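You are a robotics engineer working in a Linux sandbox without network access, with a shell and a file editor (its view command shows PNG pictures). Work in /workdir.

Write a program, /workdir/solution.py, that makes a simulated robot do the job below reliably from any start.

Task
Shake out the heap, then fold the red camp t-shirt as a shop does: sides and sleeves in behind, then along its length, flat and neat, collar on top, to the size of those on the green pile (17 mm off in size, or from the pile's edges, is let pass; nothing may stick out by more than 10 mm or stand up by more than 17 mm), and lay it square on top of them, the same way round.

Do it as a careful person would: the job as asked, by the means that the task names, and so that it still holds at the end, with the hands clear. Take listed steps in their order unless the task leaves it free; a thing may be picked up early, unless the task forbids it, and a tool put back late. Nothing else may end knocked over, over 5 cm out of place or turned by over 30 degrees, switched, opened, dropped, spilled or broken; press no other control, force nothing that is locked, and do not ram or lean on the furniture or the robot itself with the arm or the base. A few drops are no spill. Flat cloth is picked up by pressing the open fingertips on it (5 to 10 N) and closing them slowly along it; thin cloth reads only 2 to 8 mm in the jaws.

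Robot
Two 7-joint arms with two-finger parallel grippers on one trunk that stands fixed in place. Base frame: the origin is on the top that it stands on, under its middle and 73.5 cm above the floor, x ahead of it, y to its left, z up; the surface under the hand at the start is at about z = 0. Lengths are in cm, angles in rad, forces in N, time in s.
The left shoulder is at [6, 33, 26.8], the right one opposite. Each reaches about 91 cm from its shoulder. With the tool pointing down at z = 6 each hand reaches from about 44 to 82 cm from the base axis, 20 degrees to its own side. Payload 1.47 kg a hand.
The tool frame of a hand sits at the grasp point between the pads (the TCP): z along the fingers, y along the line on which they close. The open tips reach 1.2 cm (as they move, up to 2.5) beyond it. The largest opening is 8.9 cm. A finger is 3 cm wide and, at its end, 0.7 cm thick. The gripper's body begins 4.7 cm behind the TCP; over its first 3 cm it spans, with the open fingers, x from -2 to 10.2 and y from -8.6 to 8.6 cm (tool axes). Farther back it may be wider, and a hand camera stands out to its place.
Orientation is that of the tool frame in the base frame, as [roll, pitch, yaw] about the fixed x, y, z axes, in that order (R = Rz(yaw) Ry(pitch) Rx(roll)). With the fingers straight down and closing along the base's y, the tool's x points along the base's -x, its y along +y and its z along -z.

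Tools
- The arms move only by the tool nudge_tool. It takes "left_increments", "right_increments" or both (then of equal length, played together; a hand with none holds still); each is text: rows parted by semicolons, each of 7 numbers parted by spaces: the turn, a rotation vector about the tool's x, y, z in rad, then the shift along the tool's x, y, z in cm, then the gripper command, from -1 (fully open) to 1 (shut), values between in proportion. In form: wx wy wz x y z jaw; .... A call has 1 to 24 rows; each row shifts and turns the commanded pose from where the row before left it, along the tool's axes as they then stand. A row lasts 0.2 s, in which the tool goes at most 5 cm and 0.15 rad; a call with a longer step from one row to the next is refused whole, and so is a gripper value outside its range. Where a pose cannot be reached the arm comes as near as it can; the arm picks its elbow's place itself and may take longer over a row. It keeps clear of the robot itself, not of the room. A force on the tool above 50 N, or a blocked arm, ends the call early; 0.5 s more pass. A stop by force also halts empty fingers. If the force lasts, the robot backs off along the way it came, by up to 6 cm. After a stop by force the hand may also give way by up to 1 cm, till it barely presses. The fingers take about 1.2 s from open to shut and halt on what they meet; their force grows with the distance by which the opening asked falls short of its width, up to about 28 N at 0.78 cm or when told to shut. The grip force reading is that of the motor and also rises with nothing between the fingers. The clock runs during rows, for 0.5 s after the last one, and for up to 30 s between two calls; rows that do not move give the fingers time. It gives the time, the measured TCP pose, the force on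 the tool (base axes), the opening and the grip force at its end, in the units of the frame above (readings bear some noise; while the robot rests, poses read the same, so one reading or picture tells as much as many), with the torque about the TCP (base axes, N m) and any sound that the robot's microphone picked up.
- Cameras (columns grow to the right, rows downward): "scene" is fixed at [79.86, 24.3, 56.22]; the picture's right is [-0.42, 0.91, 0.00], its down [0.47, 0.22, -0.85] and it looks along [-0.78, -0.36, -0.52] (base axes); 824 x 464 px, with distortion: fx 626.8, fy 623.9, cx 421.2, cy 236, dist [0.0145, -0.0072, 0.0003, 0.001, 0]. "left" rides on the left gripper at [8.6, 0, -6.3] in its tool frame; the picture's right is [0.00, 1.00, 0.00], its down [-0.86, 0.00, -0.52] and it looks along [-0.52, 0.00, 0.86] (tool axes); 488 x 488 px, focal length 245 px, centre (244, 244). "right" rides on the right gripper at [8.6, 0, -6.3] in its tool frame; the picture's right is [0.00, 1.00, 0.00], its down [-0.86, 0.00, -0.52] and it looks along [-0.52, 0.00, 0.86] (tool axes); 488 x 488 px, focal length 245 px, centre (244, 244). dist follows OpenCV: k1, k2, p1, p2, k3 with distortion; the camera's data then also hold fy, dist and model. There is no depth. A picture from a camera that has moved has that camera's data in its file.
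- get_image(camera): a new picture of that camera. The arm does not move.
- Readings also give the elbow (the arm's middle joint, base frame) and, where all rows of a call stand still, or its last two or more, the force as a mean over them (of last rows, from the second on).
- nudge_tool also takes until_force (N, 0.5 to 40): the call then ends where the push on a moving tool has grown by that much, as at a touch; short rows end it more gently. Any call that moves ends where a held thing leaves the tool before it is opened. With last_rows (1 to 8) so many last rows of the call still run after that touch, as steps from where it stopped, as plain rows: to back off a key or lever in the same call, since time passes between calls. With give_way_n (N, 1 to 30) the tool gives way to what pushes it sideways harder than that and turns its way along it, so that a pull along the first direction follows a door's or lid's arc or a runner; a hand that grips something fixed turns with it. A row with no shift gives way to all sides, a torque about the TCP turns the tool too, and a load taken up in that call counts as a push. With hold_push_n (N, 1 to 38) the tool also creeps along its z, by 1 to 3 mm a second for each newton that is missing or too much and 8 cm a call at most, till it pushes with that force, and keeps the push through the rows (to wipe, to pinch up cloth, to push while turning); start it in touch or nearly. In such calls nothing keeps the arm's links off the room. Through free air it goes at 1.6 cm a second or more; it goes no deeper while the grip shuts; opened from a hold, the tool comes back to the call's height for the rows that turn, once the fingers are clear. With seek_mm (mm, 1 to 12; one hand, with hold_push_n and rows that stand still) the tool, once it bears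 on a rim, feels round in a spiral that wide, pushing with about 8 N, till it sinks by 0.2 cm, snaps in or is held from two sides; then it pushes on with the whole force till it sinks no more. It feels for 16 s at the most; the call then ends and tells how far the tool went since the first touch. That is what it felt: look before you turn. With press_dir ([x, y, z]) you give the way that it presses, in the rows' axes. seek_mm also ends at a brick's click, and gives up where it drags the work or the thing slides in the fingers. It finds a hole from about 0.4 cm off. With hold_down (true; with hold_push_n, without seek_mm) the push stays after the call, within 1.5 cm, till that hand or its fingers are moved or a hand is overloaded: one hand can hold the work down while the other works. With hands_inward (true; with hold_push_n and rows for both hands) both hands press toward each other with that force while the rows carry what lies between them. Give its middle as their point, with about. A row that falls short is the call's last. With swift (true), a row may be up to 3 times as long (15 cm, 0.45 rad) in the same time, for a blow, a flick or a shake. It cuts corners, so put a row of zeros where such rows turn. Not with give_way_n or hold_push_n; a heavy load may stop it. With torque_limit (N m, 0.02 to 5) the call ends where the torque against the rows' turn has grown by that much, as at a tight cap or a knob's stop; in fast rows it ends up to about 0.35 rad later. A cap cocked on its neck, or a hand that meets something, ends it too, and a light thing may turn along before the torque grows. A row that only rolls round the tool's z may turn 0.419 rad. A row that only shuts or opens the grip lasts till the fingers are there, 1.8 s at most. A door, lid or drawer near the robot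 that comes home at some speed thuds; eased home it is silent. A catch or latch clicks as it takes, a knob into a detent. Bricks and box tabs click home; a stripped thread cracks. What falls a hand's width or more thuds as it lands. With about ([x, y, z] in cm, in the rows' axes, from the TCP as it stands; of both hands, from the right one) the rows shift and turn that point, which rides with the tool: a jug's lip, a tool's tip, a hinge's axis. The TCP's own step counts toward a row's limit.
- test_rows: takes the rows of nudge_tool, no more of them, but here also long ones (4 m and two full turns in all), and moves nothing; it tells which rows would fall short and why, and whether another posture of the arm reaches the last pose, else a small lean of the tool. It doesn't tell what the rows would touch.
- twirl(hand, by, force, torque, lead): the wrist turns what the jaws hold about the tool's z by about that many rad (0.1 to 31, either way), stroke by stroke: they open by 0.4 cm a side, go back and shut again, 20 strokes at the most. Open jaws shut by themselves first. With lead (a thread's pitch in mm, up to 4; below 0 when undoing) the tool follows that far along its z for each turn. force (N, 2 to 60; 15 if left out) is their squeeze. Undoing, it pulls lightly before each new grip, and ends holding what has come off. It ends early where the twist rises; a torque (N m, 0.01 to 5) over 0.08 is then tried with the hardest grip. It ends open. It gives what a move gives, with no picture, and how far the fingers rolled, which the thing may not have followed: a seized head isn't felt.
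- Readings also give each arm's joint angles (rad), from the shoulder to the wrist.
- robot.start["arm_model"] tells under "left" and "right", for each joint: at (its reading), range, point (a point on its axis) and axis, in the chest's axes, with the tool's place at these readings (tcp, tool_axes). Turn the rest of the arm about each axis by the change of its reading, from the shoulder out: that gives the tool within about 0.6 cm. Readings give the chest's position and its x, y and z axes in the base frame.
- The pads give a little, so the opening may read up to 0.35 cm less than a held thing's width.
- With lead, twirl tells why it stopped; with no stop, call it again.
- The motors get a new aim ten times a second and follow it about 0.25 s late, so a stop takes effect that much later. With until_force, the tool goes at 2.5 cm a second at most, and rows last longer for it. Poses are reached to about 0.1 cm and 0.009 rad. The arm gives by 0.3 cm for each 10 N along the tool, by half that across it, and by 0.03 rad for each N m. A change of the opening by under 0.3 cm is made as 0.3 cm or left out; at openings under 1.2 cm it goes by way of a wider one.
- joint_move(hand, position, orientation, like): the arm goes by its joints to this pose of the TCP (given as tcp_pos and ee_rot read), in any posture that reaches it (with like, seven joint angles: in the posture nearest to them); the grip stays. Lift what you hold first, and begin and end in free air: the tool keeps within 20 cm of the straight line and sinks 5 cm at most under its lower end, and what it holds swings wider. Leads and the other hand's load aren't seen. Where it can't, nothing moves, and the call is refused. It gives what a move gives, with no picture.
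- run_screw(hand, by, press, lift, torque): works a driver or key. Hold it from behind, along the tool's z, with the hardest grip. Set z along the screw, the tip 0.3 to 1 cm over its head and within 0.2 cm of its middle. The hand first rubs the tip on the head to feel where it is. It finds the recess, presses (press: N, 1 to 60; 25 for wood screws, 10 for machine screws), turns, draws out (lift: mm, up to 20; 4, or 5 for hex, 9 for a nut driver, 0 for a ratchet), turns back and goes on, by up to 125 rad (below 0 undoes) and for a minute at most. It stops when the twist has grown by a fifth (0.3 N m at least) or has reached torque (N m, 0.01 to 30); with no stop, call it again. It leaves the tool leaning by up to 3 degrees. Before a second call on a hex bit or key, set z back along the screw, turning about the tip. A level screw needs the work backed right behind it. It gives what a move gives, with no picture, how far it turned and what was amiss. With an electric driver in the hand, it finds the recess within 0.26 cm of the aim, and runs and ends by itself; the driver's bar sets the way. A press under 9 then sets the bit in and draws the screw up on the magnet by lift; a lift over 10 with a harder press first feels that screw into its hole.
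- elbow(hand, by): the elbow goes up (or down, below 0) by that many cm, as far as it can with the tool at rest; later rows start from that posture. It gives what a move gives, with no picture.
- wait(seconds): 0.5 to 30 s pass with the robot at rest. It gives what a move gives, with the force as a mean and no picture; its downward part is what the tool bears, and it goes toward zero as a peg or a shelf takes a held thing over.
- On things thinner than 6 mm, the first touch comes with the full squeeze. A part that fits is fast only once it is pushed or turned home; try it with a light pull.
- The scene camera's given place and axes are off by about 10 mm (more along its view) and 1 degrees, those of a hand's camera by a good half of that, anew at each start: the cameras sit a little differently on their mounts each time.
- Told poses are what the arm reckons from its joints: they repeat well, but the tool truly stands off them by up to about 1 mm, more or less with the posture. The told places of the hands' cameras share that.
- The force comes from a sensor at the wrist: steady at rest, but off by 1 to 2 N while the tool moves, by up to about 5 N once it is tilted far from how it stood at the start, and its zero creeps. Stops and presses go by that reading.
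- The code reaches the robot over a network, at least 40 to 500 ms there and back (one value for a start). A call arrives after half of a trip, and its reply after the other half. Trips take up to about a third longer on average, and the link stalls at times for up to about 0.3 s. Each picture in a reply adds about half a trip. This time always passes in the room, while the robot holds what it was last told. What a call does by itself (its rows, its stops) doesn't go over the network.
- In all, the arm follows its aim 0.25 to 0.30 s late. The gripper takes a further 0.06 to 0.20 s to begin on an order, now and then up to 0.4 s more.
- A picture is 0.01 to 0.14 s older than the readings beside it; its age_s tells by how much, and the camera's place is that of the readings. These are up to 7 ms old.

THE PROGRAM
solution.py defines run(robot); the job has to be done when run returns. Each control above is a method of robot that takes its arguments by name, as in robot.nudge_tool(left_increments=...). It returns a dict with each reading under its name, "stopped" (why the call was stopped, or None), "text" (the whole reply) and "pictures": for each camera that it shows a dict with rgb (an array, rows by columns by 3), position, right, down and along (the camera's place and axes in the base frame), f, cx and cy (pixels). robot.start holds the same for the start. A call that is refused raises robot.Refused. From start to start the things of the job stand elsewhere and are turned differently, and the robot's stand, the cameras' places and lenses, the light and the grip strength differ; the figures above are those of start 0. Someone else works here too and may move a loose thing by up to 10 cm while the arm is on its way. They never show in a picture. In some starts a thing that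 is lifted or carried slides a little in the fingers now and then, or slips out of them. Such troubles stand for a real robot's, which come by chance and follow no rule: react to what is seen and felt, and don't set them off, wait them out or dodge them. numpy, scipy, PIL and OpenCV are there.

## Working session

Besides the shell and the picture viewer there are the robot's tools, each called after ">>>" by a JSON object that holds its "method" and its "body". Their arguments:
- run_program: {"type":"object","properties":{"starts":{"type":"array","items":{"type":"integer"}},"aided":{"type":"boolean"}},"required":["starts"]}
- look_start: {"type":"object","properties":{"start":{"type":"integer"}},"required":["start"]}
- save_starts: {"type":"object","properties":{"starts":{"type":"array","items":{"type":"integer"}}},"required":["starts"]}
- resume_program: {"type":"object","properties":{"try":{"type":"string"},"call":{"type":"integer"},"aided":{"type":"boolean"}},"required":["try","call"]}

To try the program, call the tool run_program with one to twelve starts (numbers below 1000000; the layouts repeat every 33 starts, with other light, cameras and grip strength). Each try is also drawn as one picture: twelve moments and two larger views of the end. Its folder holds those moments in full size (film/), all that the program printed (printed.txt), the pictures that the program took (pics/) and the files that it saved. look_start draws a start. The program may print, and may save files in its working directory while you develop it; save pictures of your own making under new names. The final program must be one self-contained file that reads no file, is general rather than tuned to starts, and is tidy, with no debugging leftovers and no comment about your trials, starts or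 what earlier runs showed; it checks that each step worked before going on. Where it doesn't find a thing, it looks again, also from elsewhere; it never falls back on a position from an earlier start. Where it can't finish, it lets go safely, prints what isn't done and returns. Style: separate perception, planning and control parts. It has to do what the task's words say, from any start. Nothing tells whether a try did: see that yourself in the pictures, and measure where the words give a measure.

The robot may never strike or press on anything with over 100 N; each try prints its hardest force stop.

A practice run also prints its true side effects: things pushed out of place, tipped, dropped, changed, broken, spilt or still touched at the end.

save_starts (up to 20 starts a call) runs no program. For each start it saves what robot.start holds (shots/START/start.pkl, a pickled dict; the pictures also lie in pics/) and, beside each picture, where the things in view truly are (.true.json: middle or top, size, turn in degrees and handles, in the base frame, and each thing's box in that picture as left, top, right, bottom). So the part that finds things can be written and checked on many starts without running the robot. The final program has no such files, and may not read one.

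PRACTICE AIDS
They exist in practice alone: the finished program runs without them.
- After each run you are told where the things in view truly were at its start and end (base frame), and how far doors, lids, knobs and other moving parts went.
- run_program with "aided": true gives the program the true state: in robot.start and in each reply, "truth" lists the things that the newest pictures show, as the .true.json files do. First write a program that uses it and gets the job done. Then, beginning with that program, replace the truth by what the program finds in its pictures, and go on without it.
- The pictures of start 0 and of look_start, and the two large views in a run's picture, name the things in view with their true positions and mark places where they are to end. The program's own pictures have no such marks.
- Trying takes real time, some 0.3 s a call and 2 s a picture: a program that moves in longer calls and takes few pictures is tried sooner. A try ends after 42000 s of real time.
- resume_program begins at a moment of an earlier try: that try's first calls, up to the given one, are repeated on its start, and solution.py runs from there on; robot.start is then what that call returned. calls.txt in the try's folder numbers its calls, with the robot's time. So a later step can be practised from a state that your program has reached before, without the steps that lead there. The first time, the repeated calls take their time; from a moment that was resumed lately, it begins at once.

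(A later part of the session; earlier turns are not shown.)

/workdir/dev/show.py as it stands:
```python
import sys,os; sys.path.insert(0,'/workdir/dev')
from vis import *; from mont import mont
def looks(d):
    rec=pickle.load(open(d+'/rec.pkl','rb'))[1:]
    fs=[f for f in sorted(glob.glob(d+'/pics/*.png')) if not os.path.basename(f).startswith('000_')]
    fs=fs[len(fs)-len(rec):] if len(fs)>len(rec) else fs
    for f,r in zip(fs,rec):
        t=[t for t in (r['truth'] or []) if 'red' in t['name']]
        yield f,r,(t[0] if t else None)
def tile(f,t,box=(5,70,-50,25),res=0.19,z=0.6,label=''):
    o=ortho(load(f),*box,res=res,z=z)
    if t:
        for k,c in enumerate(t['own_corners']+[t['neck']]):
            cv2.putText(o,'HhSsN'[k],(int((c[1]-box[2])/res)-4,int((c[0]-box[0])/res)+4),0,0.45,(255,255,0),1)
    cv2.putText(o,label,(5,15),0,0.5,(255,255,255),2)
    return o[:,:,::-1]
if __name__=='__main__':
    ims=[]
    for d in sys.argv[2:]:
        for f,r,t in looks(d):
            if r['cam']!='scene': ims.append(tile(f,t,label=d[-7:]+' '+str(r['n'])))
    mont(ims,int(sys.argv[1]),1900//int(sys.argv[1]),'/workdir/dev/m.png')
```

```bash
cd /workdir; python3 dev/geo.py '031_start35' '031_start58' '028_*'; python3 dev/reg.py '031_*' '028_*'; python3 dev/sv.py 3 031_35:100:200; grep -n -v ' test \| look ' runs/031_start35/log.txt | sed -n '60,125p' | cut -c1-230
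```

```text
028_start1
    strip#96 z3.3 L42.5 w[18.4 20.  20.2 19.6] neck[-0.3 21.2]
    packet#110 z4.7 21.2x21.2
028_start14
    strip#98 z2.7 L42.6 w[20.  19.3 18.8 19.1] neck[-0.3 21.1]
    packet#111 z3.9 20.0x21.4
028_start20
    strip#93 z2.6 L39.4 w[17.8 19.1 19.2 19.7] neck[-1.3 19.9]
    strip#102 z2.4 L42.3 w[18.4 19.3 19.3 19.7] neck[-1.2 21. ]
    packet#115 z4.1 19.4x21.0
    packet#128 z9.0 19.1x21.0 off[-1.1  0.9] 3deg edges R-1.4 L-0.3 collar1.3 fold0.0
031_start35
    strip#119 z2.6 L42.3 w[17.6 17.8 17.8 18.2] neck[-0.3 21.2]
    packet#152 z3.3 18.7x24.2
    packet#168 z8.7 19.2x23.2 off[-0.1  1.6] -4deg edges R-0.2 L-0.3 collar1.0 fold1.6
031_start58
    strip#183 z3.4 L40.7 w[23.1 19.4 17.1 16.8] neck[ 2.8 19.9]
    packet#216 z4.2 24.0x21.2
028_start0 | pile a363 p107 17.7x21.2 e[ 0.  -0.5] -0.7
028_start1 | pile a369 p102 17.9x21.4 e[ 0.1 -0.5] -2.0 | packet#110 a422 p75 21.2x21.2
028_start14 | pile a372 p98 18.0x21.4 e[ 0.1 -0.6] -0.8 | packet#111 a416 p74 20.0x21.4
028_start18 | pile a365 p103 17.7x21.3 e[ 0.2 -0.3] -1.1
028_start20 | pile a365 p104 17.7x21.3 e[ 0.4 -0.5] -1.3 | packet#115 a397 p81 19.4x21.0 | packet#128 a387 p86 19.1x21.0
028_start25 | pile a369 p103 17.8x21.4 e[ 0.1 -0.4] -0.9
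028_start29 | pile a366 p104 17.8x21.3 e[ 0.  -0.5] -0.7
028_start3 | pile a366 p102 17.7x21.2 e[ 0.2 -0.6] -1.1
028_start4 | pile a365 p106 17.8x21.2 e[ 0.1 -0.6] -1.4
028_start6 | pile a370 p101 17.9x21.4 e[ 0.2 -0.3] -1.3
028_start8 | pile a348 p107 17.4x20.6 e[ 0.1 -0.5] -1.2
028_start9 | pile a371 p99 17.9x21.4 e[ 0.  -0.4] -1.2
031_start34 | pile a363 p104 17.8x21.1 e[ 0.2 -0.5] -1.3 | pile a363 p104 17.7x21.1 e[ 0.2 -0.5] -0.4
031_start35 | pile a367 p100 17.8x21.3 e[ 0.2 -0.6] -0.7 | packet#152 a425 p89 18.7x24.2 | packet#168 a385 p90 19.2x23.2
031_start36 | pile a368 p109 17.8x21.2 e[ 0.2 -0.4] -0.6 | pile a367 p108 17.8x21.1 e[ 0.1 -0.4] -0.9
031_start38 | pile a362 p108 17.7x21.1 e[ 0.1 -0.2] -0.1 | pile a365 p108 17.8x21.1 e[ 0.2 -0.2] 0.7
031_start40 | pile a368 p103 17.9x21.3 e[ 0.1 -0.4] -1.0 | pile a368 p103 17.8x21.3 e[ 0.1 -0.5] 0.2
031_start43 | pile a363 p103 17.7x21.1 e[ 0.2 -0.2] -0.2 | pile a364 p103 17.7x21.2 e[ 0.2 -0.3] -0.9
031_start45 | pile a366 p103 17.8x21.3 e[-0.1 -0.6] -0.4 | pile a367 p102 17.7x21.3 e[-0.  -0.6] -0.0
031_start47 | pile a368 p104 17.9x21.3 e[ 0.2 -0.5] -1.2 | pile a371 p101 17.9x21.5 e[ 0.3 -0.5] -0.3
031_start51 | pile a363 p109 17.6x21.2 e[ 0.1 -0.4] -0.8 | pile a364 p108 17.7x21.3 e[ 0.1 -0.3] -1.1
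031_start58 | pile a370 p102 17.9x21.4 e[ 0.  -0.6] -1.0 | pile a371 p101 17.9x21.5 e[ 0.  -0.6] -0.7 | packet#216 a456 p78 24.0x21.2
031_start62 | pile a367 p101 17.8x21.2 e[ 0.3 -0.6] -0.5 | pile a367 p101 17.8x21.3 e[ 0.3 -0.6] -0.3
031_start64 | pile a365 p104 17.8x21.2 e[ 0.4 -0.4] -0.1 | pile a365 p105 17.7x21.2 e[ 0.4 -0.4] -0.5
88:[83] pull_sleeves/take t=193.0 real=1338 | l [43.2,22.9,3.1] F[-0.2,0.2,0.0] g3.64 e55 j0.3,0.3 | r [44.3,-21.6,3.1] F[0.1,0.1,0.4] g3.69 e55 j-0.0,0.3 
89:[84] pull_sleeves/take t=195.9 real=1377 | l [43.4,21.3,2.8] F[-0.2,1.6,5.8] g0.31 e55 j0.3,0.4 | r [44.4,-19.9,2.7] F[0.3,-1.7,6.1] g0.29 e55 j-0.0,0.3 
90:[85] pull_sleeves/carry t=197.6 real=1405 | l [42.9,23.3,3.1] F[-0.2,-0.7,0.3] g0.31 e55 j0.3,0.3 | r [43.6,-21.8,3.1] F[0.0,0.6,0.4] g0.29 e55 j-0.0,0.3 
93:[88] pull_sleeves/release t=200.8 real=1431 | l [42.8,27.3,6.1] F[-0.1,0.2,-0.1] g1.95 e56 j0.3,0.2 | r [43.8,-25.8,6.2] F[0.4,0.3,0.4] g2.0 e56 j-0.1,0.2 
94:[89] look/travel t=202.3 real=1432 | l [42.9,27.3,18.5] F[-0.1,0.1,-0.4] g1.95 e56 j0.3,0.1 | r [43.7,-25.8,18.5] F[0.0,0.3,0.5] g2.0 e56 j-0.0,0.2 
95:[90] travel/swing t=203.9 real=1433 | l [27.0,47.0,30.5] F[-0.2,0.2,0.1] g1.95 e51 j0.0,-0.0 | r [43.7,-25.7,18.4] F[0.0,-0.1,0.4] g2.0 e56 j-0.0,0.2 
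96:[91] travel/swing t=206.7 real=1436 | l [27.0,47.0,30.5] F[0.0,0.1,-0.1] g1.95 e51 j0.0,-0.0 | r [28.2,-0.0,49.9] F[0.4,0.2,0.2] g2.0 e56 j0.3,1.0 
98:## laid out: 0.99 of the outline is in place, sleeves 0.93
100:[94] travel/swing t=210.7 real=1440 | l [27.0,47.0,30.5] F[-0.1,0.1,-0.2] g1.95 e51 j0.0,-0.0 | r [44.2,-23.2,18.6] F[0.1,0.2,0.5] g2.0 e57 j0.1,0.2 
101:[95] travel/swing t=214.1 real=1442 | l [15.2,-15.1,18.5] F[-0.2,0.2,-0.1] g1.95 e55 j0.0,1.4 | r [44.2,-23.2,18.5] F[0.0,0.1,0.4] g2.0 e57 j0.1,0.2 
103:[97] fold_side/take t=217.3 real=1449 | l [15.3,-15.0,3.0] F[-0.1,0.1,-0.2] g3.28 e52 j0.0,1.4 | r [44.3,-23.3,3.0] F[0.0,0.1,0.3] g3.72 e55 j0.1,0.3 
104:[98] fold_side/take t=220.2 real=1472 | l [15.4,-13.8,2.7] F[0.0,-0.2,6.0] g0.23 e52 j0.0,1.4 | r [44.4,-21.8,2.7] F[0.0,-1.4,6.1] g0.23 e55 j0.1,0.3 
105:[99] fold_side/carry t=224.7 real=1508 | l [15.2,-1.4,3.5] F[0.3,0.1,0.0] g0.23 e56 j-0.0,-0.9 | r [44.0,6.6,4.0] F[0.1,0.3,0.6] g0.23 e47 j0.3,1.1 
108:[102] fold_side/release t=227.6 real=1529 | l [15.2,1.8,6.4] F[0.2,-0.1,-0.8] g2.0 e57 j-0.0,-0.6 | r [44.0,9.8,7.0] F[0.0,0.3,0.3] g1.95 e46 j0.3,1.1 
109:[103] look/travel t=230.3 real=1531 | l [15.2,1.8,18.2] F[0.1,0.2,-0.4] g2.0 e50 j0.3,0.7 | r [44.0,9.8,18.4] F[-0.1,0.3,0.4] g1.95 e49 j0.3,1.0 
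110:[104] travel/swing t=233.3 real=1533 | l [27.0,47.0,30.5] F[-0.1,-0.1,0.0] g2.0 e51 j0.0,-0.0 | r [44.0,9.8,18.4] F[-0.1,0.2,0.3] g1.95 e49 j0.3,1.0 
111:[105] travel/swing t=235.5 real=1535 | l [27.0,47.0,30.5] F[-0.1,-0.1,0.0] g2.0 e51 j0.0,-0.0 | r [28.1,-0.0,49.9] F[0.2,0.5,-0.1] g1.95 e56 j0.3,1.0 
113:## the first side: 1.0 cm off
114:[107] travel/swing t=238.8 real=1537 | l [27.0,47.0,30.5] F[-0.2,-0.1,0.0] g2.0 e51 j0.0,-0.0 | r [14.5,15.9,18.6] F[0.0,0.2,0.4] g1.95 e55 j0.0,1.4 
115:[108] travel/swing t=240.4 real=1538 | l [43.1,24.4,18.5] F[0.1,0.0,0.0] g2.0 e56 j0.3,0.2 | r [14.6,15.8,18.6] F[0.2,0.2,0.3] g1.95 e55 j0.0,1.4 
117:[110] fold_side/take t=242.8 real=1543 | l [43.1,24.4,3.1] F[-0.2,0.1,0.2] g3.64 e55 j0.3,0.3 | r [14.6,15.9,3.0] F[-0.3,0.1,0.3] g3.33 e52 j0.0,1.4 
118:[111] fold_side/take t=245.7 real=1570 | l [43.3,22.7,2.8] F[0.0,1.4,5.9] g0.39 e55 j0.3,0.4 | r [14.6,14.7,2.7] F[0.0,0.7,6.6] g0.47 e52 j0.0,1.4 
119:[112] fold_side/carry t=250.5 real=1617 | l [43.8,-1.2,4.0] F[-0.4,0.3,0.4] g0.36 e49 j0.4,1.1 | r [14.9,4.7,3.4] F[0.3,-0.4,0.4] g0.21 e52 j1.3,0.4 
122:[115] fold_side/release t=254.5 real=1648 | l [43.9,-4.3,7.0] F[-0.1,0.3,0.1] g2.0 e48 j0.4,1.1 | r [15.0,1.4,6.3] F[0.1,-0.4,0.3] g2.03 e33 j1.7,-0.4 
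123:[116] look/travel t=256.0 real=1649 | l [43.9,-4.4,18.4] F[-0.6,0.2,0.0] g2.0 e51 j0.5,1.1 | r [15.0,1.4,18.2] F[-0.2,-0.2,0.4] g2.03 e37 j2.1,-0.5 
124:[117] travel/swing t=259.2 real=1651 | l [27.0,47.0,30.5] F[0.0,0.0,-0.2] g2.0 e51 j0.0,-0.0 | r [15.0,1.4,18.2] F[-0.1,-0.4,0.4] g2.03 e37 j2.1,-0.5 
125:[118] travel/swing t=264.2 real=1655 | l [27.0,47.0,30.5] F[0.0,-0.1,-0.1] g2.0 e51 j0.0,-0.0 | r [28.1,-0.0,49.9] F[0.0,0.4,0.3] g2.03 e56 j0.3,1.0 
127:## the width: 0.5 cm off
128:[120] travel/swing t=266.4 real=1657 | l [27.0,47.0,30.5] F[-0.1,0.1,-0.1] g2.0 e51 j0.0,-0.0 | r [26.5,2.1,35.8] F[0.5,0.4,0.1] g2.03 e56 j0.1,1.2 
130:[122] travel/swing t=268.4 real=1659 | l [27.1,46.9,30.6] F[0.0,0.1,-0.2] g2.0 e51 j0.0,-0.0 | r [26.5,-8.9,35.9] F[0.2,0.0,0.2] g2.03 e53 j0.1,1.0 
132:[124] travel/swing t=271.5 real=1661 | l [27.0,46.9,30.6] F[0.0,0.1,-0.2] g2.0 e51 j0.0,-0.0 | r [26.6,13.1,35.9] F[0.4,0.3,0.1] g2.03 e56 j-0.0,1.3 
134:[126] travel/swing t=274.6 real=1664 | l [27.0,46.9,30.6] F[-0.1,0.1,-0.2] g2.0 e51 j0.0,-0.0 | r [28.1,0.0,49.9] F[0.1,0.1,0.2] g2.03 e56 j0.3,1.0 
136:## the width: 0.4 cm off
137:[128] travel/swing t=277.6 real=1667 | l [27.1,46.9,30.6] F[-0.1,0.1,-0.1] g2.0 e51 j0.0,-0.0 | r [52.8,-6.0,18.5] F[0.3,-0.6,0.3] g2.03 e54 j0.0,2.1 
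138:[129] travel/swing t=280.9 real=1669 | l [52.4,8.6,18.6] F[0.0,0.1,0.4] g2.0 e54 j-0.0,2.1 | r [52.7,-5.9,18.4] F[-0.1,0.2,0.4] g2.03 e54 j0.0,2.1 
141:[132] fold_length/take t=283.8 real=1675 | l [52.1,8.7,3.7] F[0.0,0.1,0.1] g4.52 e51 j-0.0,2.1 | r [52.7,-5.9,3.7] F[0.1,-0.1,0.4] g4.47 e50 j0.0,2.1 
142:[133] fold_length/take t=286.7 real=1703 | l [50.3,8.6,3.0] F[1.7,-0.7,5.4] g0.47 e51 j-0.0,2.1 | r [50.7,-5.8,3.0] F[1.3,0.5,4.8] g0.6 e51 j0.0,2.1 
143:[134] fold_length/carry t=290.8 real=1755 | l [41.4,8.5,19.3] F[0.0,-0.5,-0.2] g0.47 e56 j0.0,2.2 | r [41.9,-6.0,19.7] F[0.4,0.6,0.4] g0.44 e56 j0.0,2.2 
144:[135] fold_length/carry t=294.6 real=1801 | l [19.4,8.2,4.3] F[-0.4,-0.5,1.9] g0.47 e56 j0.5,2.8 | r [19.6,-6.2,4.4] F[0.2,0.9,1.8] g0.44 e56 j0.6,2.9 
147:[138] fold_length/release t=298.0 real=1841 | l [14.4,8.2,7.2] F[0.0,0.0,0.1] g2.03 e55 j0.5,2.9 | r [14.5,-6.3,7.4] F[0.2,0.2,0.1] g2.0 e56 j0.5,2.9 
148:[139] scan/travel t=299.5 real=1844 | l [14.4,8.3,18.4] F[-0.4,0.1,0.1] g2.03 e50 j0.4,2.8 | r [14.6,-6.4,18.5] F[-0.1,0.3,0.6] g2.0 e52 j0.4,2.8 
149:[140] travel/swing t=303.8 real=1847 | l [27.0,47.0,30.6] F[0.0,0.1,0.0] g2.03 e51 j0.0,-0.0 | r [14.6,-6.4,18.5] F[0.2,0.1,0.4] g2.0 e52 j0.4,2.8 
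150:[141] travel/swing t=306.5 real=1849 | l [27.0,47.0,30.5] F[0.0,0.1,0.0] g2.03 e51 j0.0,-0.0 | r [23.0,1.2,24.9] F[0.2,0.5,0.1] g2.0 e56 j0.1,1.3 
152:[143] travel/swing t=308.4 real=1851 | l [27.0,47.0,30.5] F[-0.1,0.1,0.1] g2.03 e51 j0.0,0.0 | r [23.0,-7.9,24.8] F[0.6,0.1,0.2] g2.0 e52 j-0.1,1.3 
154:[145] travel/swing t=310.9 real=1853 | l [27.0,47.0,30.5] F[0.0,0.1,0.0] g2.03 e51 j0.0,-0.0 | r [23.0,10.2,24.8] F[0.4,0.4,0.3] g2.0 e56 j0.1,1.4 
156:[147] travel/swing t=314.5 real=1857 | l [27.0,47.0,30.5] F[0.0,0.0,0.1] g2.03 e51 j0.0,-0.0 | r [27.0,-47.0,30.5] F[-0.2,0.0,0.6] g2.0 e51 j0.0,-0.0 
157:[148] travel/swing t=317.3 real=1858 | l [28.2,50.3,41.8] F[0.0,0.0,0.0] g2.03 e52 j0.0,-0.8 | r [27.0,-47.0,30.5] F[-0.1,0.1,0.6] g2.0 e51 j0.0,-0.0 
159:[150] travel/swing t=319.9 real=1861 | l [27.0,47.0,30.5] F[0.1,0.2,0.3] g2.03 e51 j0.0,-0.0 | r [27.0,-47.0,30.5] F[0.0,0.1,0.6] g2.0 e51 j0.0,-0.0 
160:[151] travel/swing t=323.6 real=1864 | l [27.0,47.0,30.5] F[0.2,0.2,0.2] g2.03 e51 j0.0,-0.0 | r [21.1,1.1,33.9] F[0.3,0.2,0.4] g2.0 e56 j0.1,1.3 
162:## the size: 1.9 cm off
163:[153] travel/swing t=327.0 real=1867 | l [27.0,47.0,30.5] F[0.1,0.2,0.3] g2.03 e51 j0.0,-0.0 | r [20.5,-7.8,18.4] F[0.2,-0.2,0.3] g2.0 e48 j0.4,0.5 
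164:[154] travel/swing t=329.1 real=1868 | l [21.7,10.2,18.3] F[0.3,0.1,-0.3] g2.03 e47 j0.5,0.2 | r [20.5,-7.8,18.4] F[0.3,-0.3,0.3] g2.0 e48 j0.4,0.5 
166:[156] stack/take t=331.7 real=1873 | l [21.7,10.2,4.1] F[0.2,0.1,0.0] g4.32 e56 j0.6,-0.3 | r [20.4,-7.8,4.1] F[-0.2,-0.1,0.4] g4.29 e56 j0.5,-0.1 
167:[157] stack/take t=334.7 real=1903 | l [21.5,7.8,3.2] F[0.0,1.5,3.5] g0.57 e56 j0.6,-0.3 | r [20.6,-5.5,3.3] F[0.3,-1.4,3.7] g0.39 e56 j0.5,-0.2 
168:[158] stack/carry t=337.9 real=1944 | l [34.8,6.8,28.7] F[0.3,0.1,-0.7] g0.47 e55 j0.4,0.2 | r [34.1,-6.4,28.7] F[0.2,-0.2,0.1] g0.36 e55 j0.3,0.4 
170:[160] stack/carry t=343.1 real=2008 | l [47.6,52.6,24.7] F[0.3,0.2,-0.3] g0.47 e55 j-0.3,-1.0 | r [42.6,39.7,24.4] F[0.2,-0.1,-0.2] g0.36 e41 j0.3,1.6 
171:[161] stack/carry t=346.7 real=2057 | l [32.5,58.0,8.7] F[0.2,0.5,1.6] g0.47 e55 j-0.5,-1.3 | r [28.0,45.1,8.6] F[0.7,-0.3,0.6] g0.36 e35 j0.2,1.8 
174:[164] stack/release t=350.0 real=2094 | l [34.3,62.7,13.7] F[0.3,0.2,0.0] g2.03 e55 j-0.5,-1.4 | r [26.4,40.3,13.5] F[0.2,-0.1,0.0] g2.03 e43 j0.3,1.9 
175:[165] look/travel t=352.1 real=2096 | l [34.2,62.7,18.3] F[0.3,0.2,0.0] g2.03 e55 j-0.5,-1.3 | r [26.4,40.4,18.1] F[0.2,0.0,0.3] g2.03 e45 j0.3,1.9 
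176:[166] travel/swing t=355.3 real=2098 | l [34.3,62.7,18.3] F[0.2,0.3,0.0] g2.03 e55 j-0.5,-1.3 | r [27.0,-47.0,30.4] F[-0.2,0.0,0.7] g2.03 e51 j0.0,-0.0 
177:[167] travel/swing t=357.5 real=2099 | l [27.8,50.8,38.9] F[-0.2,0.2,0.0] g2.03 e51 j-0.0,-0.8 | r [27.0,-47.0,30.4] F[-0.3,0.1,0.7] g2.03 e51 j0.0,-0.0 
179:## the size: 1.1 cm off
180:## the place on the pile: 2.2 cm off
181:[169] travel/swing t=359.7 real=2102 | l [28.3,53.1,29.8] F[0.2,-0.1,0.1] g2.03 e53 j0.0,-1.3 | r [27.0,-47.0,30.4] F[-0.1,0.0,0.6] g2.03 e51 j0.0,-0.0 
183:[171] travel/swing t=361.7 real=2104 | l [25.1,44.6,29.9] F[0.0,0.2,-0.2] g2.03 e46 j0.0,-1.2 | r [27.0,-47.0,30.4] F[-0.1,0.0,0.7] g2.03 e51 j0.0,-0.0 
185:[173] travel/swing t=364.0 real=2106 | l [31.3,61.6,29.8] F[0.2,-0.5,-0.4] g2.03 e56 j-0.2,-1.3 | r [27.0,-47.0,30.4] F[-0.2,0.2,0.7] g2.03 e51 j0.0,-0.0 
```

View /workdir/dev/m.png

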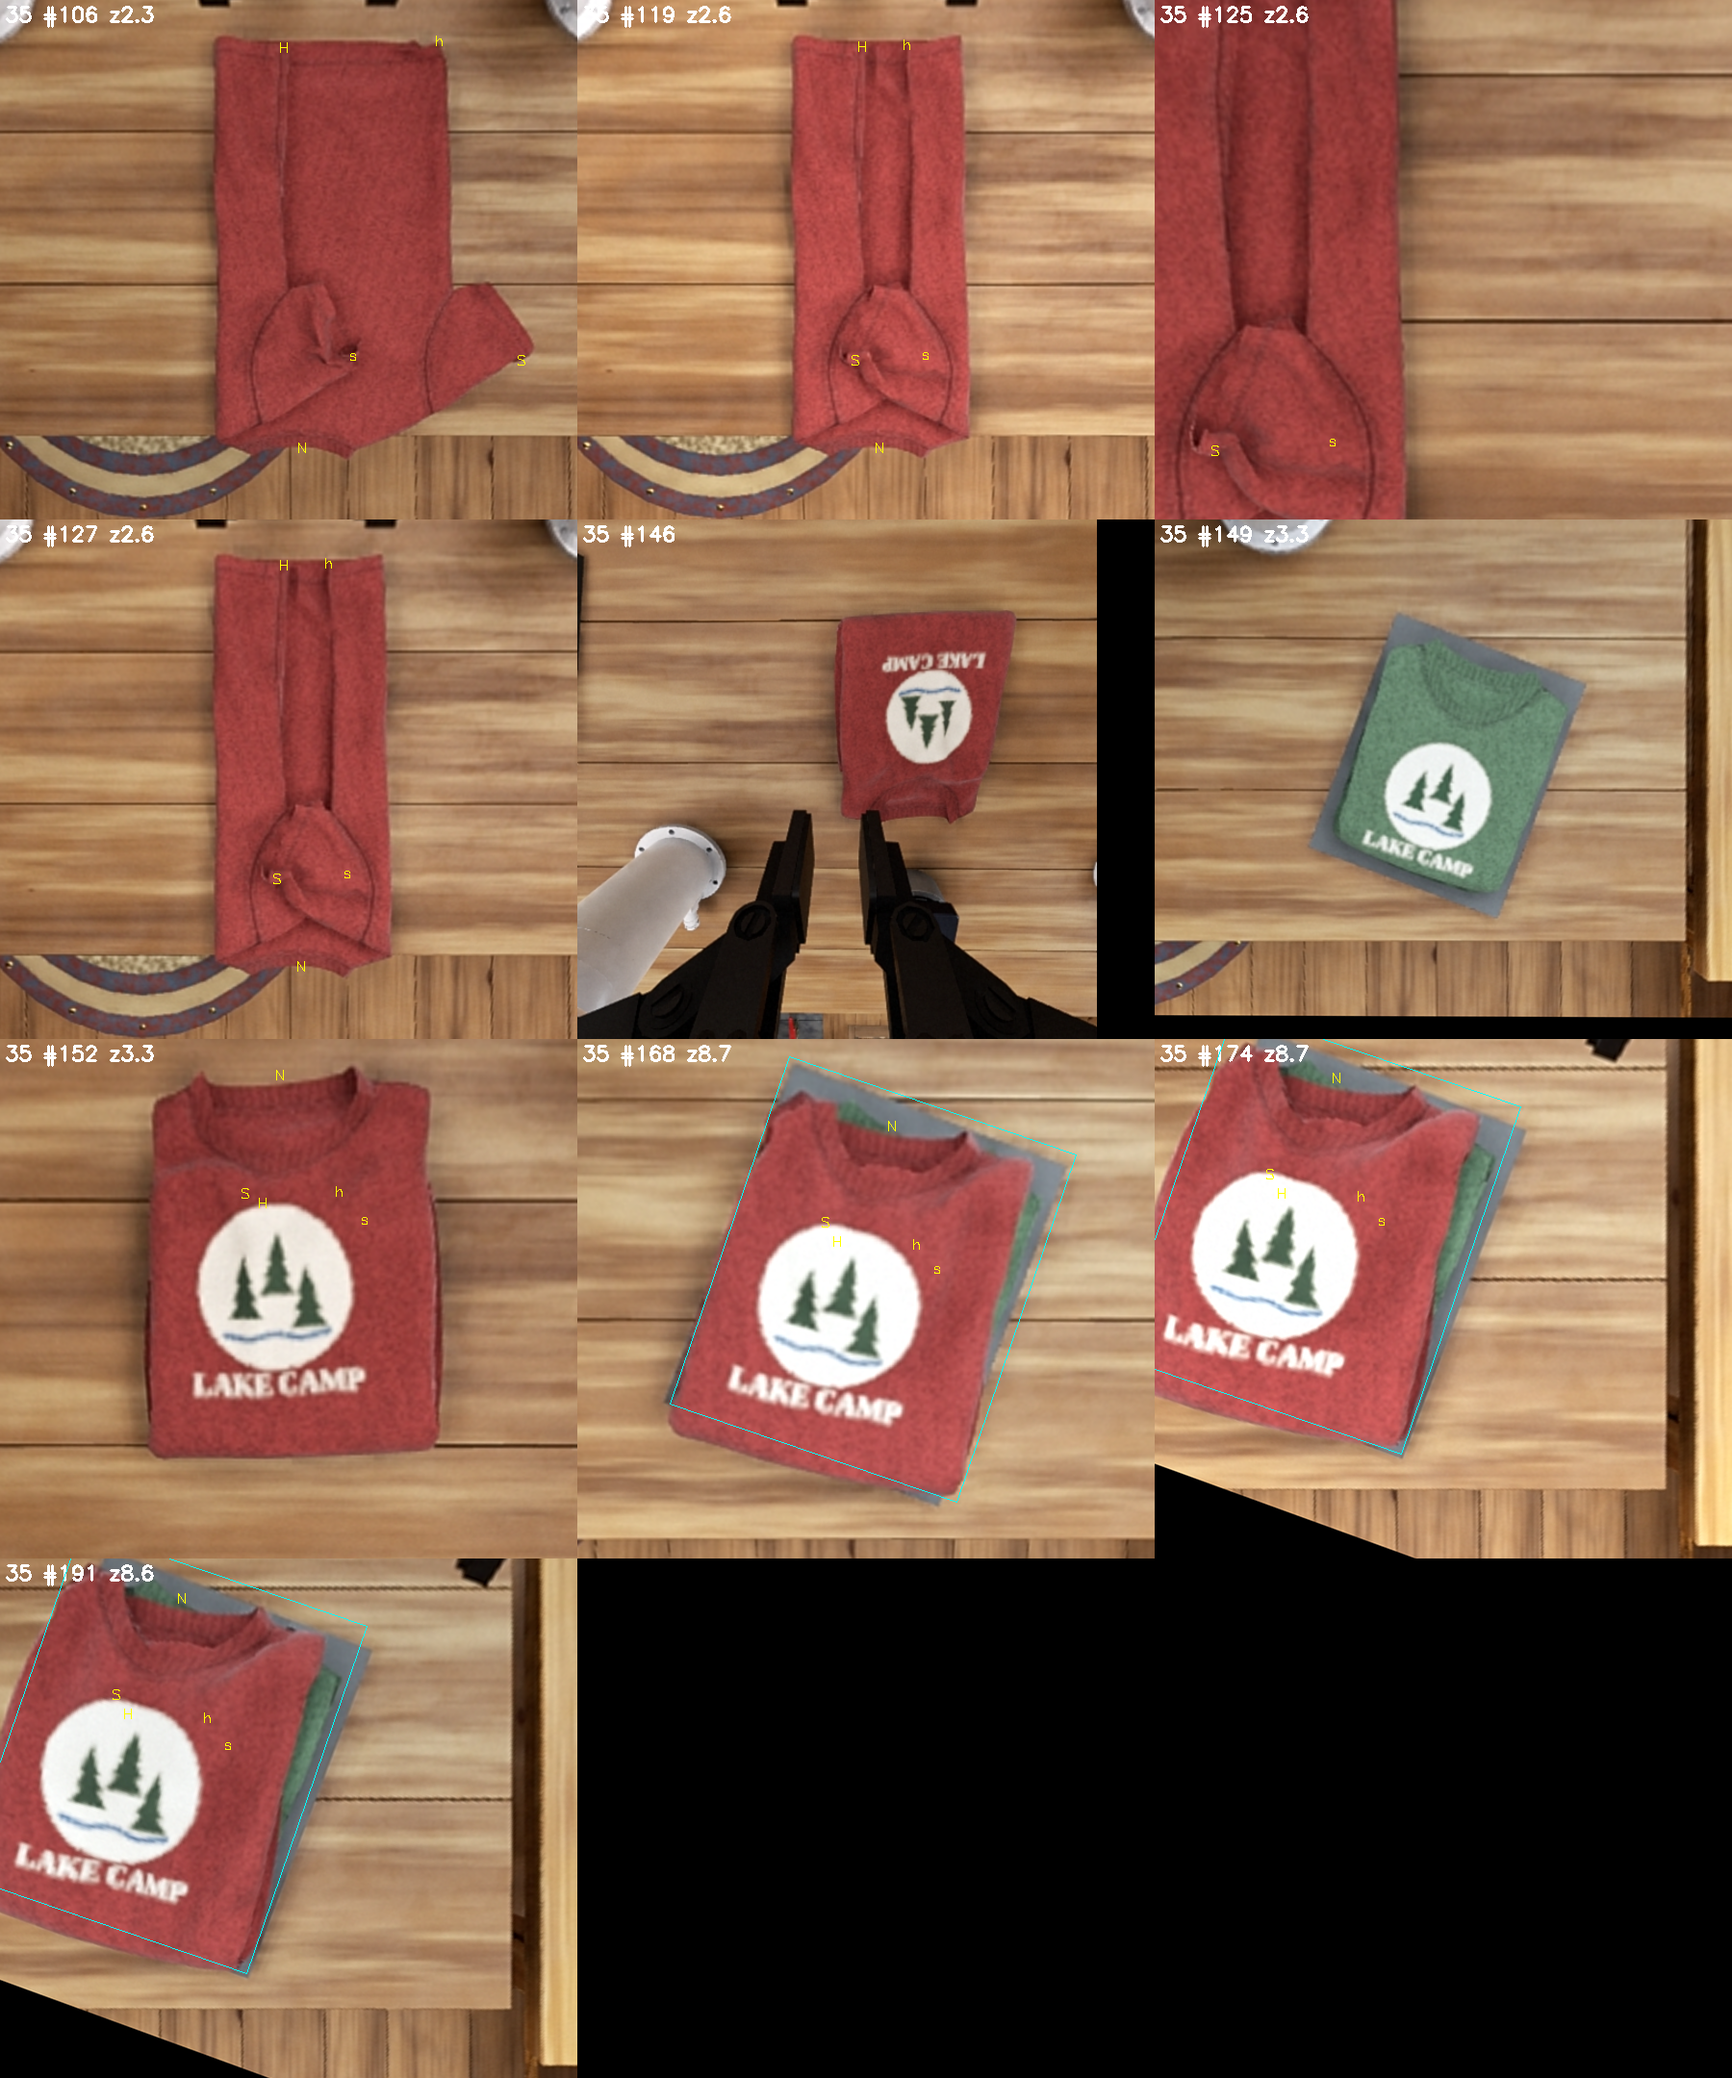

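```bash
cd /workdir; grep -v ' test ' runs/031_start35/log.txt | sed -n '/\[174\]/,$p' | cut -c1-200; cat dev/sh.py; cat dev/ed.py
```

```text
[174] look left inspect/scan [[[32.0, 48.9, 5.9], [32.2, 53.9, 5.8], [30.8, 48.2, 6.3], [33.7, 55.2, 7.4]], [24.8, 52.3, 5.2], 0.28, 8.7]
[175] travel/swing t=366.6 real=2108 | l [41.0,41.6,18.5] F[0.0,0.3,0.3] g2.03 e56 j-0.1,-0.6 | r [27.0,-47.0,30.4] F[-0.2,0.1,0.7] g2.03 e51 j0.0,-0.0 
[176] inspect/EXTRA t=368.1 real=2112 | l [41.0,41.6,10.2] F[0.1,0.3,0.2] g3.04 e57 j-0.1,-0.6 | r [27.0,-47.0,30.4] F[-0.1,0.1,0.7] g2.03 e51 j0.0,-0.0 
[177] inspect/EXTRA t=370.3 real=2134 | l [41.1,41.7,8.4] F[0.0,0.9,4.0] g2.68 e56 j-0.1,-0.6 | r [27.0,-47.0,30.4] F[-0.2,-0.1,0.7] g2.03 e51 j0.0,-0.0 STOP stopped in row 6 (left hand): the force on
[178] inspect/EXTRA t=371.6 real=2146 | l [40.8,41.7,12.4] F[0.1,0.1,0.0] g3.04 e57 j-0.1,-0.6 | r [27.0,-47.0,30.4] F[-0.2,0.1,0.7] g2.03 e51 j0.0,-0.0 
[179] inspect/EXTRA t=373.3 real=2149 | l [43.2,47.9,10.3] F[0.1,0.3,0.3] g3.04 e56 j-0.2,-0.7 | r [27.0,-47.0,30.4] F[-0.1,0.0,0.7] g2.03 e51 j0.0,-0.0 
[180] inspect/EXTRA t=375.4 real=2165 | l [43.3,47.7,8.2] F[-0.1,0.4,4.3] g3.04 e56 j-0.2,-0.7 | r [27.0,-47.0,30.4] F[-0.2,0.1,0.7] g2.03 e51 j0.0,-0.0 STOP stopped in row 6 (left hand): the force on
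[181] inspect/EXTRA t=376.7 real=2176 | l [43.0,47.8,12.5] F[0.1,0.0,0.1] g3.04 e56 j-0.2,-0.7 | r [27.0,-47.0,30.4] F[-0.3,0.1,0.8] g2.03 e51 j0.0,-0.0 
[182] inspect/EXTRA t=378.4 real=2181 | l [45.4,54.0,10.3] F[-0.1,0.2,0.2] g3.04 e55 j-0.2,-0.8 | r [27.0,-47.0,30.4] F[-0.2,0.0,0.7] g2.03 e51 j0.0,-0.0 
[183] inspect/EXTRA t=380.8 real=2208 | l [45.5,53.9,8.5] F[-0.4,0.4,3.6] g2.99 e55 j-0.2,-0.9 | r [27.0,-47.0,30.4] F[-0.2,0.0,0.7] g2.03 e51 j0.0,-0.0 STOP stopped in row 7 (left hand): the force on
[184] inspect/EXTRA t=382.1 real=2222 | l [45.3,53.8,12.4] F[-0.2,-0.1,0.2] g2.99 e56 j-0.2,-0.8 | r [27.0,-47.0,30.4] F[-0.3,0.1,0.6] g2.03 e51 j0.0,-0.0 
[185] scan/travel t=383.5 real=2223 | l [45.3,53.8,18.5] F[0.0,0.1,0.1] g2.99 e56 j-0.2,-0.8 | r [27.0,-47.0,30.4] F[-0.2,0.2,0.7] g2.03 e51 j0.0,-0.0 
[186] travel/swing t=385.3 real=2224 | l [28.2,53.1,29.9] F[0.1,-0.2,-0.1] g2.99 e53 j0.0,-1.3 | r [27.0,-47.0,30.4] F[-0.1,0.2,0.7] g2.03 e51 j0.0,-0.0 
[187] look left EXTRA/scan [[[32.1, 48.9, 5.9], [32.3, 53.9, 5.8], [30.9, 48.2, 6.3], [34.0, 55.2, 7.4]], [24.9, 52.3, 5.2], 0.28, 8.6]
[188] travel/swing t=387.3 real=2226 | l [25.2,44.6,29.8] F[0.2,-0.1,0.1] g2.99 e46 j0.0,-1.2 | r [27.0,-47.0,30.4] F[-0.2,0.1,0.8] g2.03 e51 j0.0,-0.0 
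[189] look left EXTRA/scan [[[32.1, 48.9, 5.9], [32.3, 53.9, 5.8], [30.9, 48.2, 6.3], [34.0, 55.2, 7.4]], [24.9, 52.3, 5.2], 0.28, 8.6]
[190] travel/swing t=389.7 real=2229 | l [31.2,61.6,29.8] F[0.3,0.0,0.2] g2.99 e56 j-0.2,-1.3 | r [27.0,-47.0,30.4] F[-0.2,0.1,0.8] g2.03 e51 j0.0,-0.0 
[191] look left EXTRA/scan [[[32.1, 48.9, 5.9], [32.3, 53.9, 5.8], [30.9, 48.2, 6.3], [34.0, 55.2, 7.4]], [24.9, 52.3, 5.2], 0.28, 8.6]
[192] travel/swing t=391.6 real=2230 | l [29.7,59.0,18.4] F[0.2,0.2,0.0] g2.99 e56 j-0.2,-1.1 | r [27.0,-47.0,30.4] F[-0.3,0.2,0.7] g2.03 e51 j0.0,-0.0 
[193] inspect/EXTRA t=393.1 real=2234 | l [29.7,59.0,10.2] F[0.2,0.2,0.2] g2.99 e56 j-0.3,-1.1 | r [27.0,-47.0,30.4] F[-0.2,0.1,0.7] g2.03 e51 j0.0,-0.0 
[194] inspect/EXTRA t=395.4 real=2257 | l [29.7,59.0,8.0] F[0.3,-0.1,3.8] g2.99 e56 j-0.3,-1.1 | r [27.0,-47.0,30.4] F[-0.3,0.1,0.7] g2.03 e51 j0.0,-0.0 STOP stopped in row 6 (left hand): the force on
[195] inspect/EXTRA t=396.7 real=2270 | l [29.5,58.9,12.6] F[0.1,0.3,0.2] g2.99 e56 j-0.3,-1.1 | r [27.0,-47.0,30.4] F[-0.2,0.2,0.6] g2.03 e51 j0.0,-0.0 
[196] inspect/EXTRA t=398.9 real=2272 | l [27.3,53.6,10.2] F[0.3,0.0,0.2] g2.99 e56 j-0.2,-1.0 | r [27.0,-47.0,30.4] F[-0.2,0.2,0.8] g2.03 e51 j0.0,-0.0 
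[197] inspect/EXTRA t=401.3 real=2292 | l [27.3,53.6,7.9] F[0.0,-0.4,3.3] g2.99 e56 j-0.2,-1.0 | r [27.0,-47.0,30.4] F[-0.3,0.2,0.7] g2.03 e51 j0.0,-0.0 STOP stopped in row 6 (left hand): the force on
[198] inspect/EXTRA t=402.6 real=2305 | l [27.0,53.3,12.5] F[0.2,0.2,0.2] g2.99 e55 j-0.2,-1.0 | r [27.0,-47.0,30.4] F[-0.2,0.2,0.7] g2.03 e51 j0.0,-0.0 
[199] inspect/EXTRA t=404.1 real=2309 | l [25.6,47.7,10.2] F[0.3,0.2,0.1] g2.99 e54 j-0.1,-0.9 | r [27.0,-47.0,30.4] F[-0.2,0.2,0.7] g2.03 e51 j0.0,-0.0 
[200] inspect/EXTRA t=406.3 real=2335 | l [25.7,47.8,8.1] F[0.1,-0.3,3.4] g2.99 e55 j-0.2,-0.9 | r [27.0,-47.0,30.4] F[-0.1,0.2,0.7] g2.03 e51 j0.0,-0.0 STOP stopped in row 6 (left hand): the force on
[201] inspect/EXTRA t=407.6 real=2347 | l [25.4,47.6,12.5] F[0.6,0.3,0.1] g2.99 e52 j-0.1,-0.9 | r [27.0,-47.0,30.4] F[-0.2,0.2,0.7] g2.03 e51 j0.0,-0.0 
[202] inspect/EXTRA t=409.4 real=2353 | l [32.9,51.4,10.2] F[0.5,0.3,0.3] g2.99 e56 j-0.2,-0.9 | r [27.0,-47.0,30.4] F[-0.2,0.3,0.7] g2.03 e51 j0.0,-0.0 
[203] inspect/EXTRA t=411.5 real=2378 | l [33.0,51.6,8.7] F[0.1,-0.2,4.1] g2.99 e57 j-0.2,-0.9 | r [27.0,-47.0,30.4] F[-0.1,0.2,0.9] g2.03 e51 j0.0,-0.0 STOP stopped in row 6 (left hand): the force on
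[204] inspect/EXTRA t=412.7 real=2392 | l [32.7,51.4,12.4] F[0.2,0.2,-0.4] g2.99 e56 j-0.2,-0.9 | r [27.0,-47.0,30.4] F[-0.1,0.2,0.7] g2.03 e51 j0.0,-0.0 
[205] scan/travel t=414.0 real=2394 | l [32.6,51.4,18.6] F[0.3,0.5,0.7] g2.99 e55 j-0.2,-0.9 | r [27.0,-47.0,30.4] F[-0.1,0.2,0.7] g2.03 e51 j0.0,-0.0 
[206] travel/swing t=415.6 real=2395 | l [28.2,53.2,29.9] F[0.3,-0.2,-0.3] g2.99 e52 j0.0,-1.3 | r [27.0,-47.0,30.4] F[-0.2,0.3,0.7] g2.03 e51 j0.0,-0.0 
[207] look left EXTRA/scan [[[32.1, 48.9, 5.8], [32.2, 54.0, 5.7], [30.7, 48.0, 6.0], [33.9, 55.5, 6.7]], [23.9, 52.4, 5.2], 0.3, 8.2]
[208] travel/swing t=417.5 real=2397 | l [25.2,44.7,29.8] F[0.2,0.2,-0.1] g2.99 e46 j-0.0,-1.1 | r [27.0,-47.0,30.4] F[-0.2,0.1,0.9] g2.03 e51 j0.0,-0.0 
[209] look left EXTRA/scan [[[32.1, 48.9, 5.8], [32.2, 54.0, 5.7], [30.7, 48.0, 6.0], [33.9, 55.5, 6.7]], [23.9, 52.4, 5.2], 0.3, 8.2]
[210] travel/swing t=420.0 real=2400 | l [31.3,61.6,29.9] F[0.2,0.0,0.0] g2.99 e56 j-0.2,-1.3 | r [27.0,-47.0,30.4] F[-0.2,0.3,0.7] g2.03 e51 j0.0,-0.0 
[211] look left EXTRA/scan [[[32.1, 48.9, 5.8], [32.2, 54.0, 5.7], [30.7, 48.0, 6.0], [33.9, 55.5, 6.7]], [23.9, 52.4, 5.2], 0.3, 8.2]
[212] travel/swing t=423.1 real=2402 | l [27.1,47.0,30.5] F[0.3,0.6,0.1] g2.99 e51 j0.0,0.0 | r [27.0,-47.0,30.4] F[-0.1,0.2,0.7] g2.03 e51 j0.0,-0.0 
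## The red shirt lies folded on the green pile.
import sys; sys.path.insert(0,'/workdir/dev')
from show import *
exec("".join(open(f'/workdir/src/{n}.py').read() for n in ('a_head','b_maps','c_things')))
def views(d,skip=('survey',)):
    rec=pickle.load(open(d+'/rec.pkl','rb')); M=rec[0].get('notes',{}).get('mounts') or {h:np.zeros(6) for h in HANDS}
    for f,r,t in looks(d):
        if r['cam']!='scene' and not any(s in r['tag'] for s in skip): yield View(r['cam'],load(f),M[r['cam']]),r,t
def top(v,t,label,c=None,half=(27,30),res=0.1,z=0.6):
    c=v.eye[:2] if c is None else c
    X,Y=np.meshgrid(np.arange(-half[0],half[0],res)+c[0],np.arange(-half[1],half[1],res)+c[1],indexing='ij')
    im=cv2.remap(v.rgb,v.pixel(np.stack([X,Y],-1),z).astype(np.float32),None,cv2.INTER_CUBIC)[:,:,::-1].copy()
    if t:
        for k,q in enumerate(t['own_corners']+[t['neck']]):
            cv2.putText(im,'HhSsN'[k],(int((q[1]-Y[0,0])/res)-4,int((q[0]-X[0,0])/res)+4),0,0.5,(0,255,255),1)
        label+=f" z{t['top_z']}"
    cv2.putText(im,label,(5,22),0,0.7,(255,255,255),2); return im
if __name__=='__main__':
    cols=int(sys.argv[1]); ims=[top(v,t,d.split('/')[-1].replace('start','')+' '+str(r['n'])) for d in sys.argv[2:] for v,r,t in views(d)]
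    mont(ims,cols,min(600,1900//cols),'/workdir/dev/m.png')
def edit(p,*pairs):
    p='/workdir/'+p; s=open(p).read()
    for a,b in pairs:
        if isinstance(a,tuple): a=s[s.index(a[0]):s.index(a[1],s.index(a[0])) if a[1] else None]
        assert s.count(a)==1,(p,a,s.count(a))
        s=s.replace(a,b)
    open(p,'w').write(s)
```

```bash
cd /workdir; python3 dev/sv.py 4 031_58:0:230; grep '##' runs/031_start58/log.txt
```

```text
## Starting again: the shirt would come to lie on its back
## laid out: 1.00 of the outline is in place, sleeves 0.51
## laid out: 0.99 of the outline is in place, sleeves 0.85
## laid out: 0.99 of the outline is in place, sleeves 0.94
## the first side: 1.3 cm off
## the width: 4.1 cm off
## the width: 4.0 cm off
## the size: 3.2 cm off
## Starting again: the left hand did not reach its place
## CAP
```

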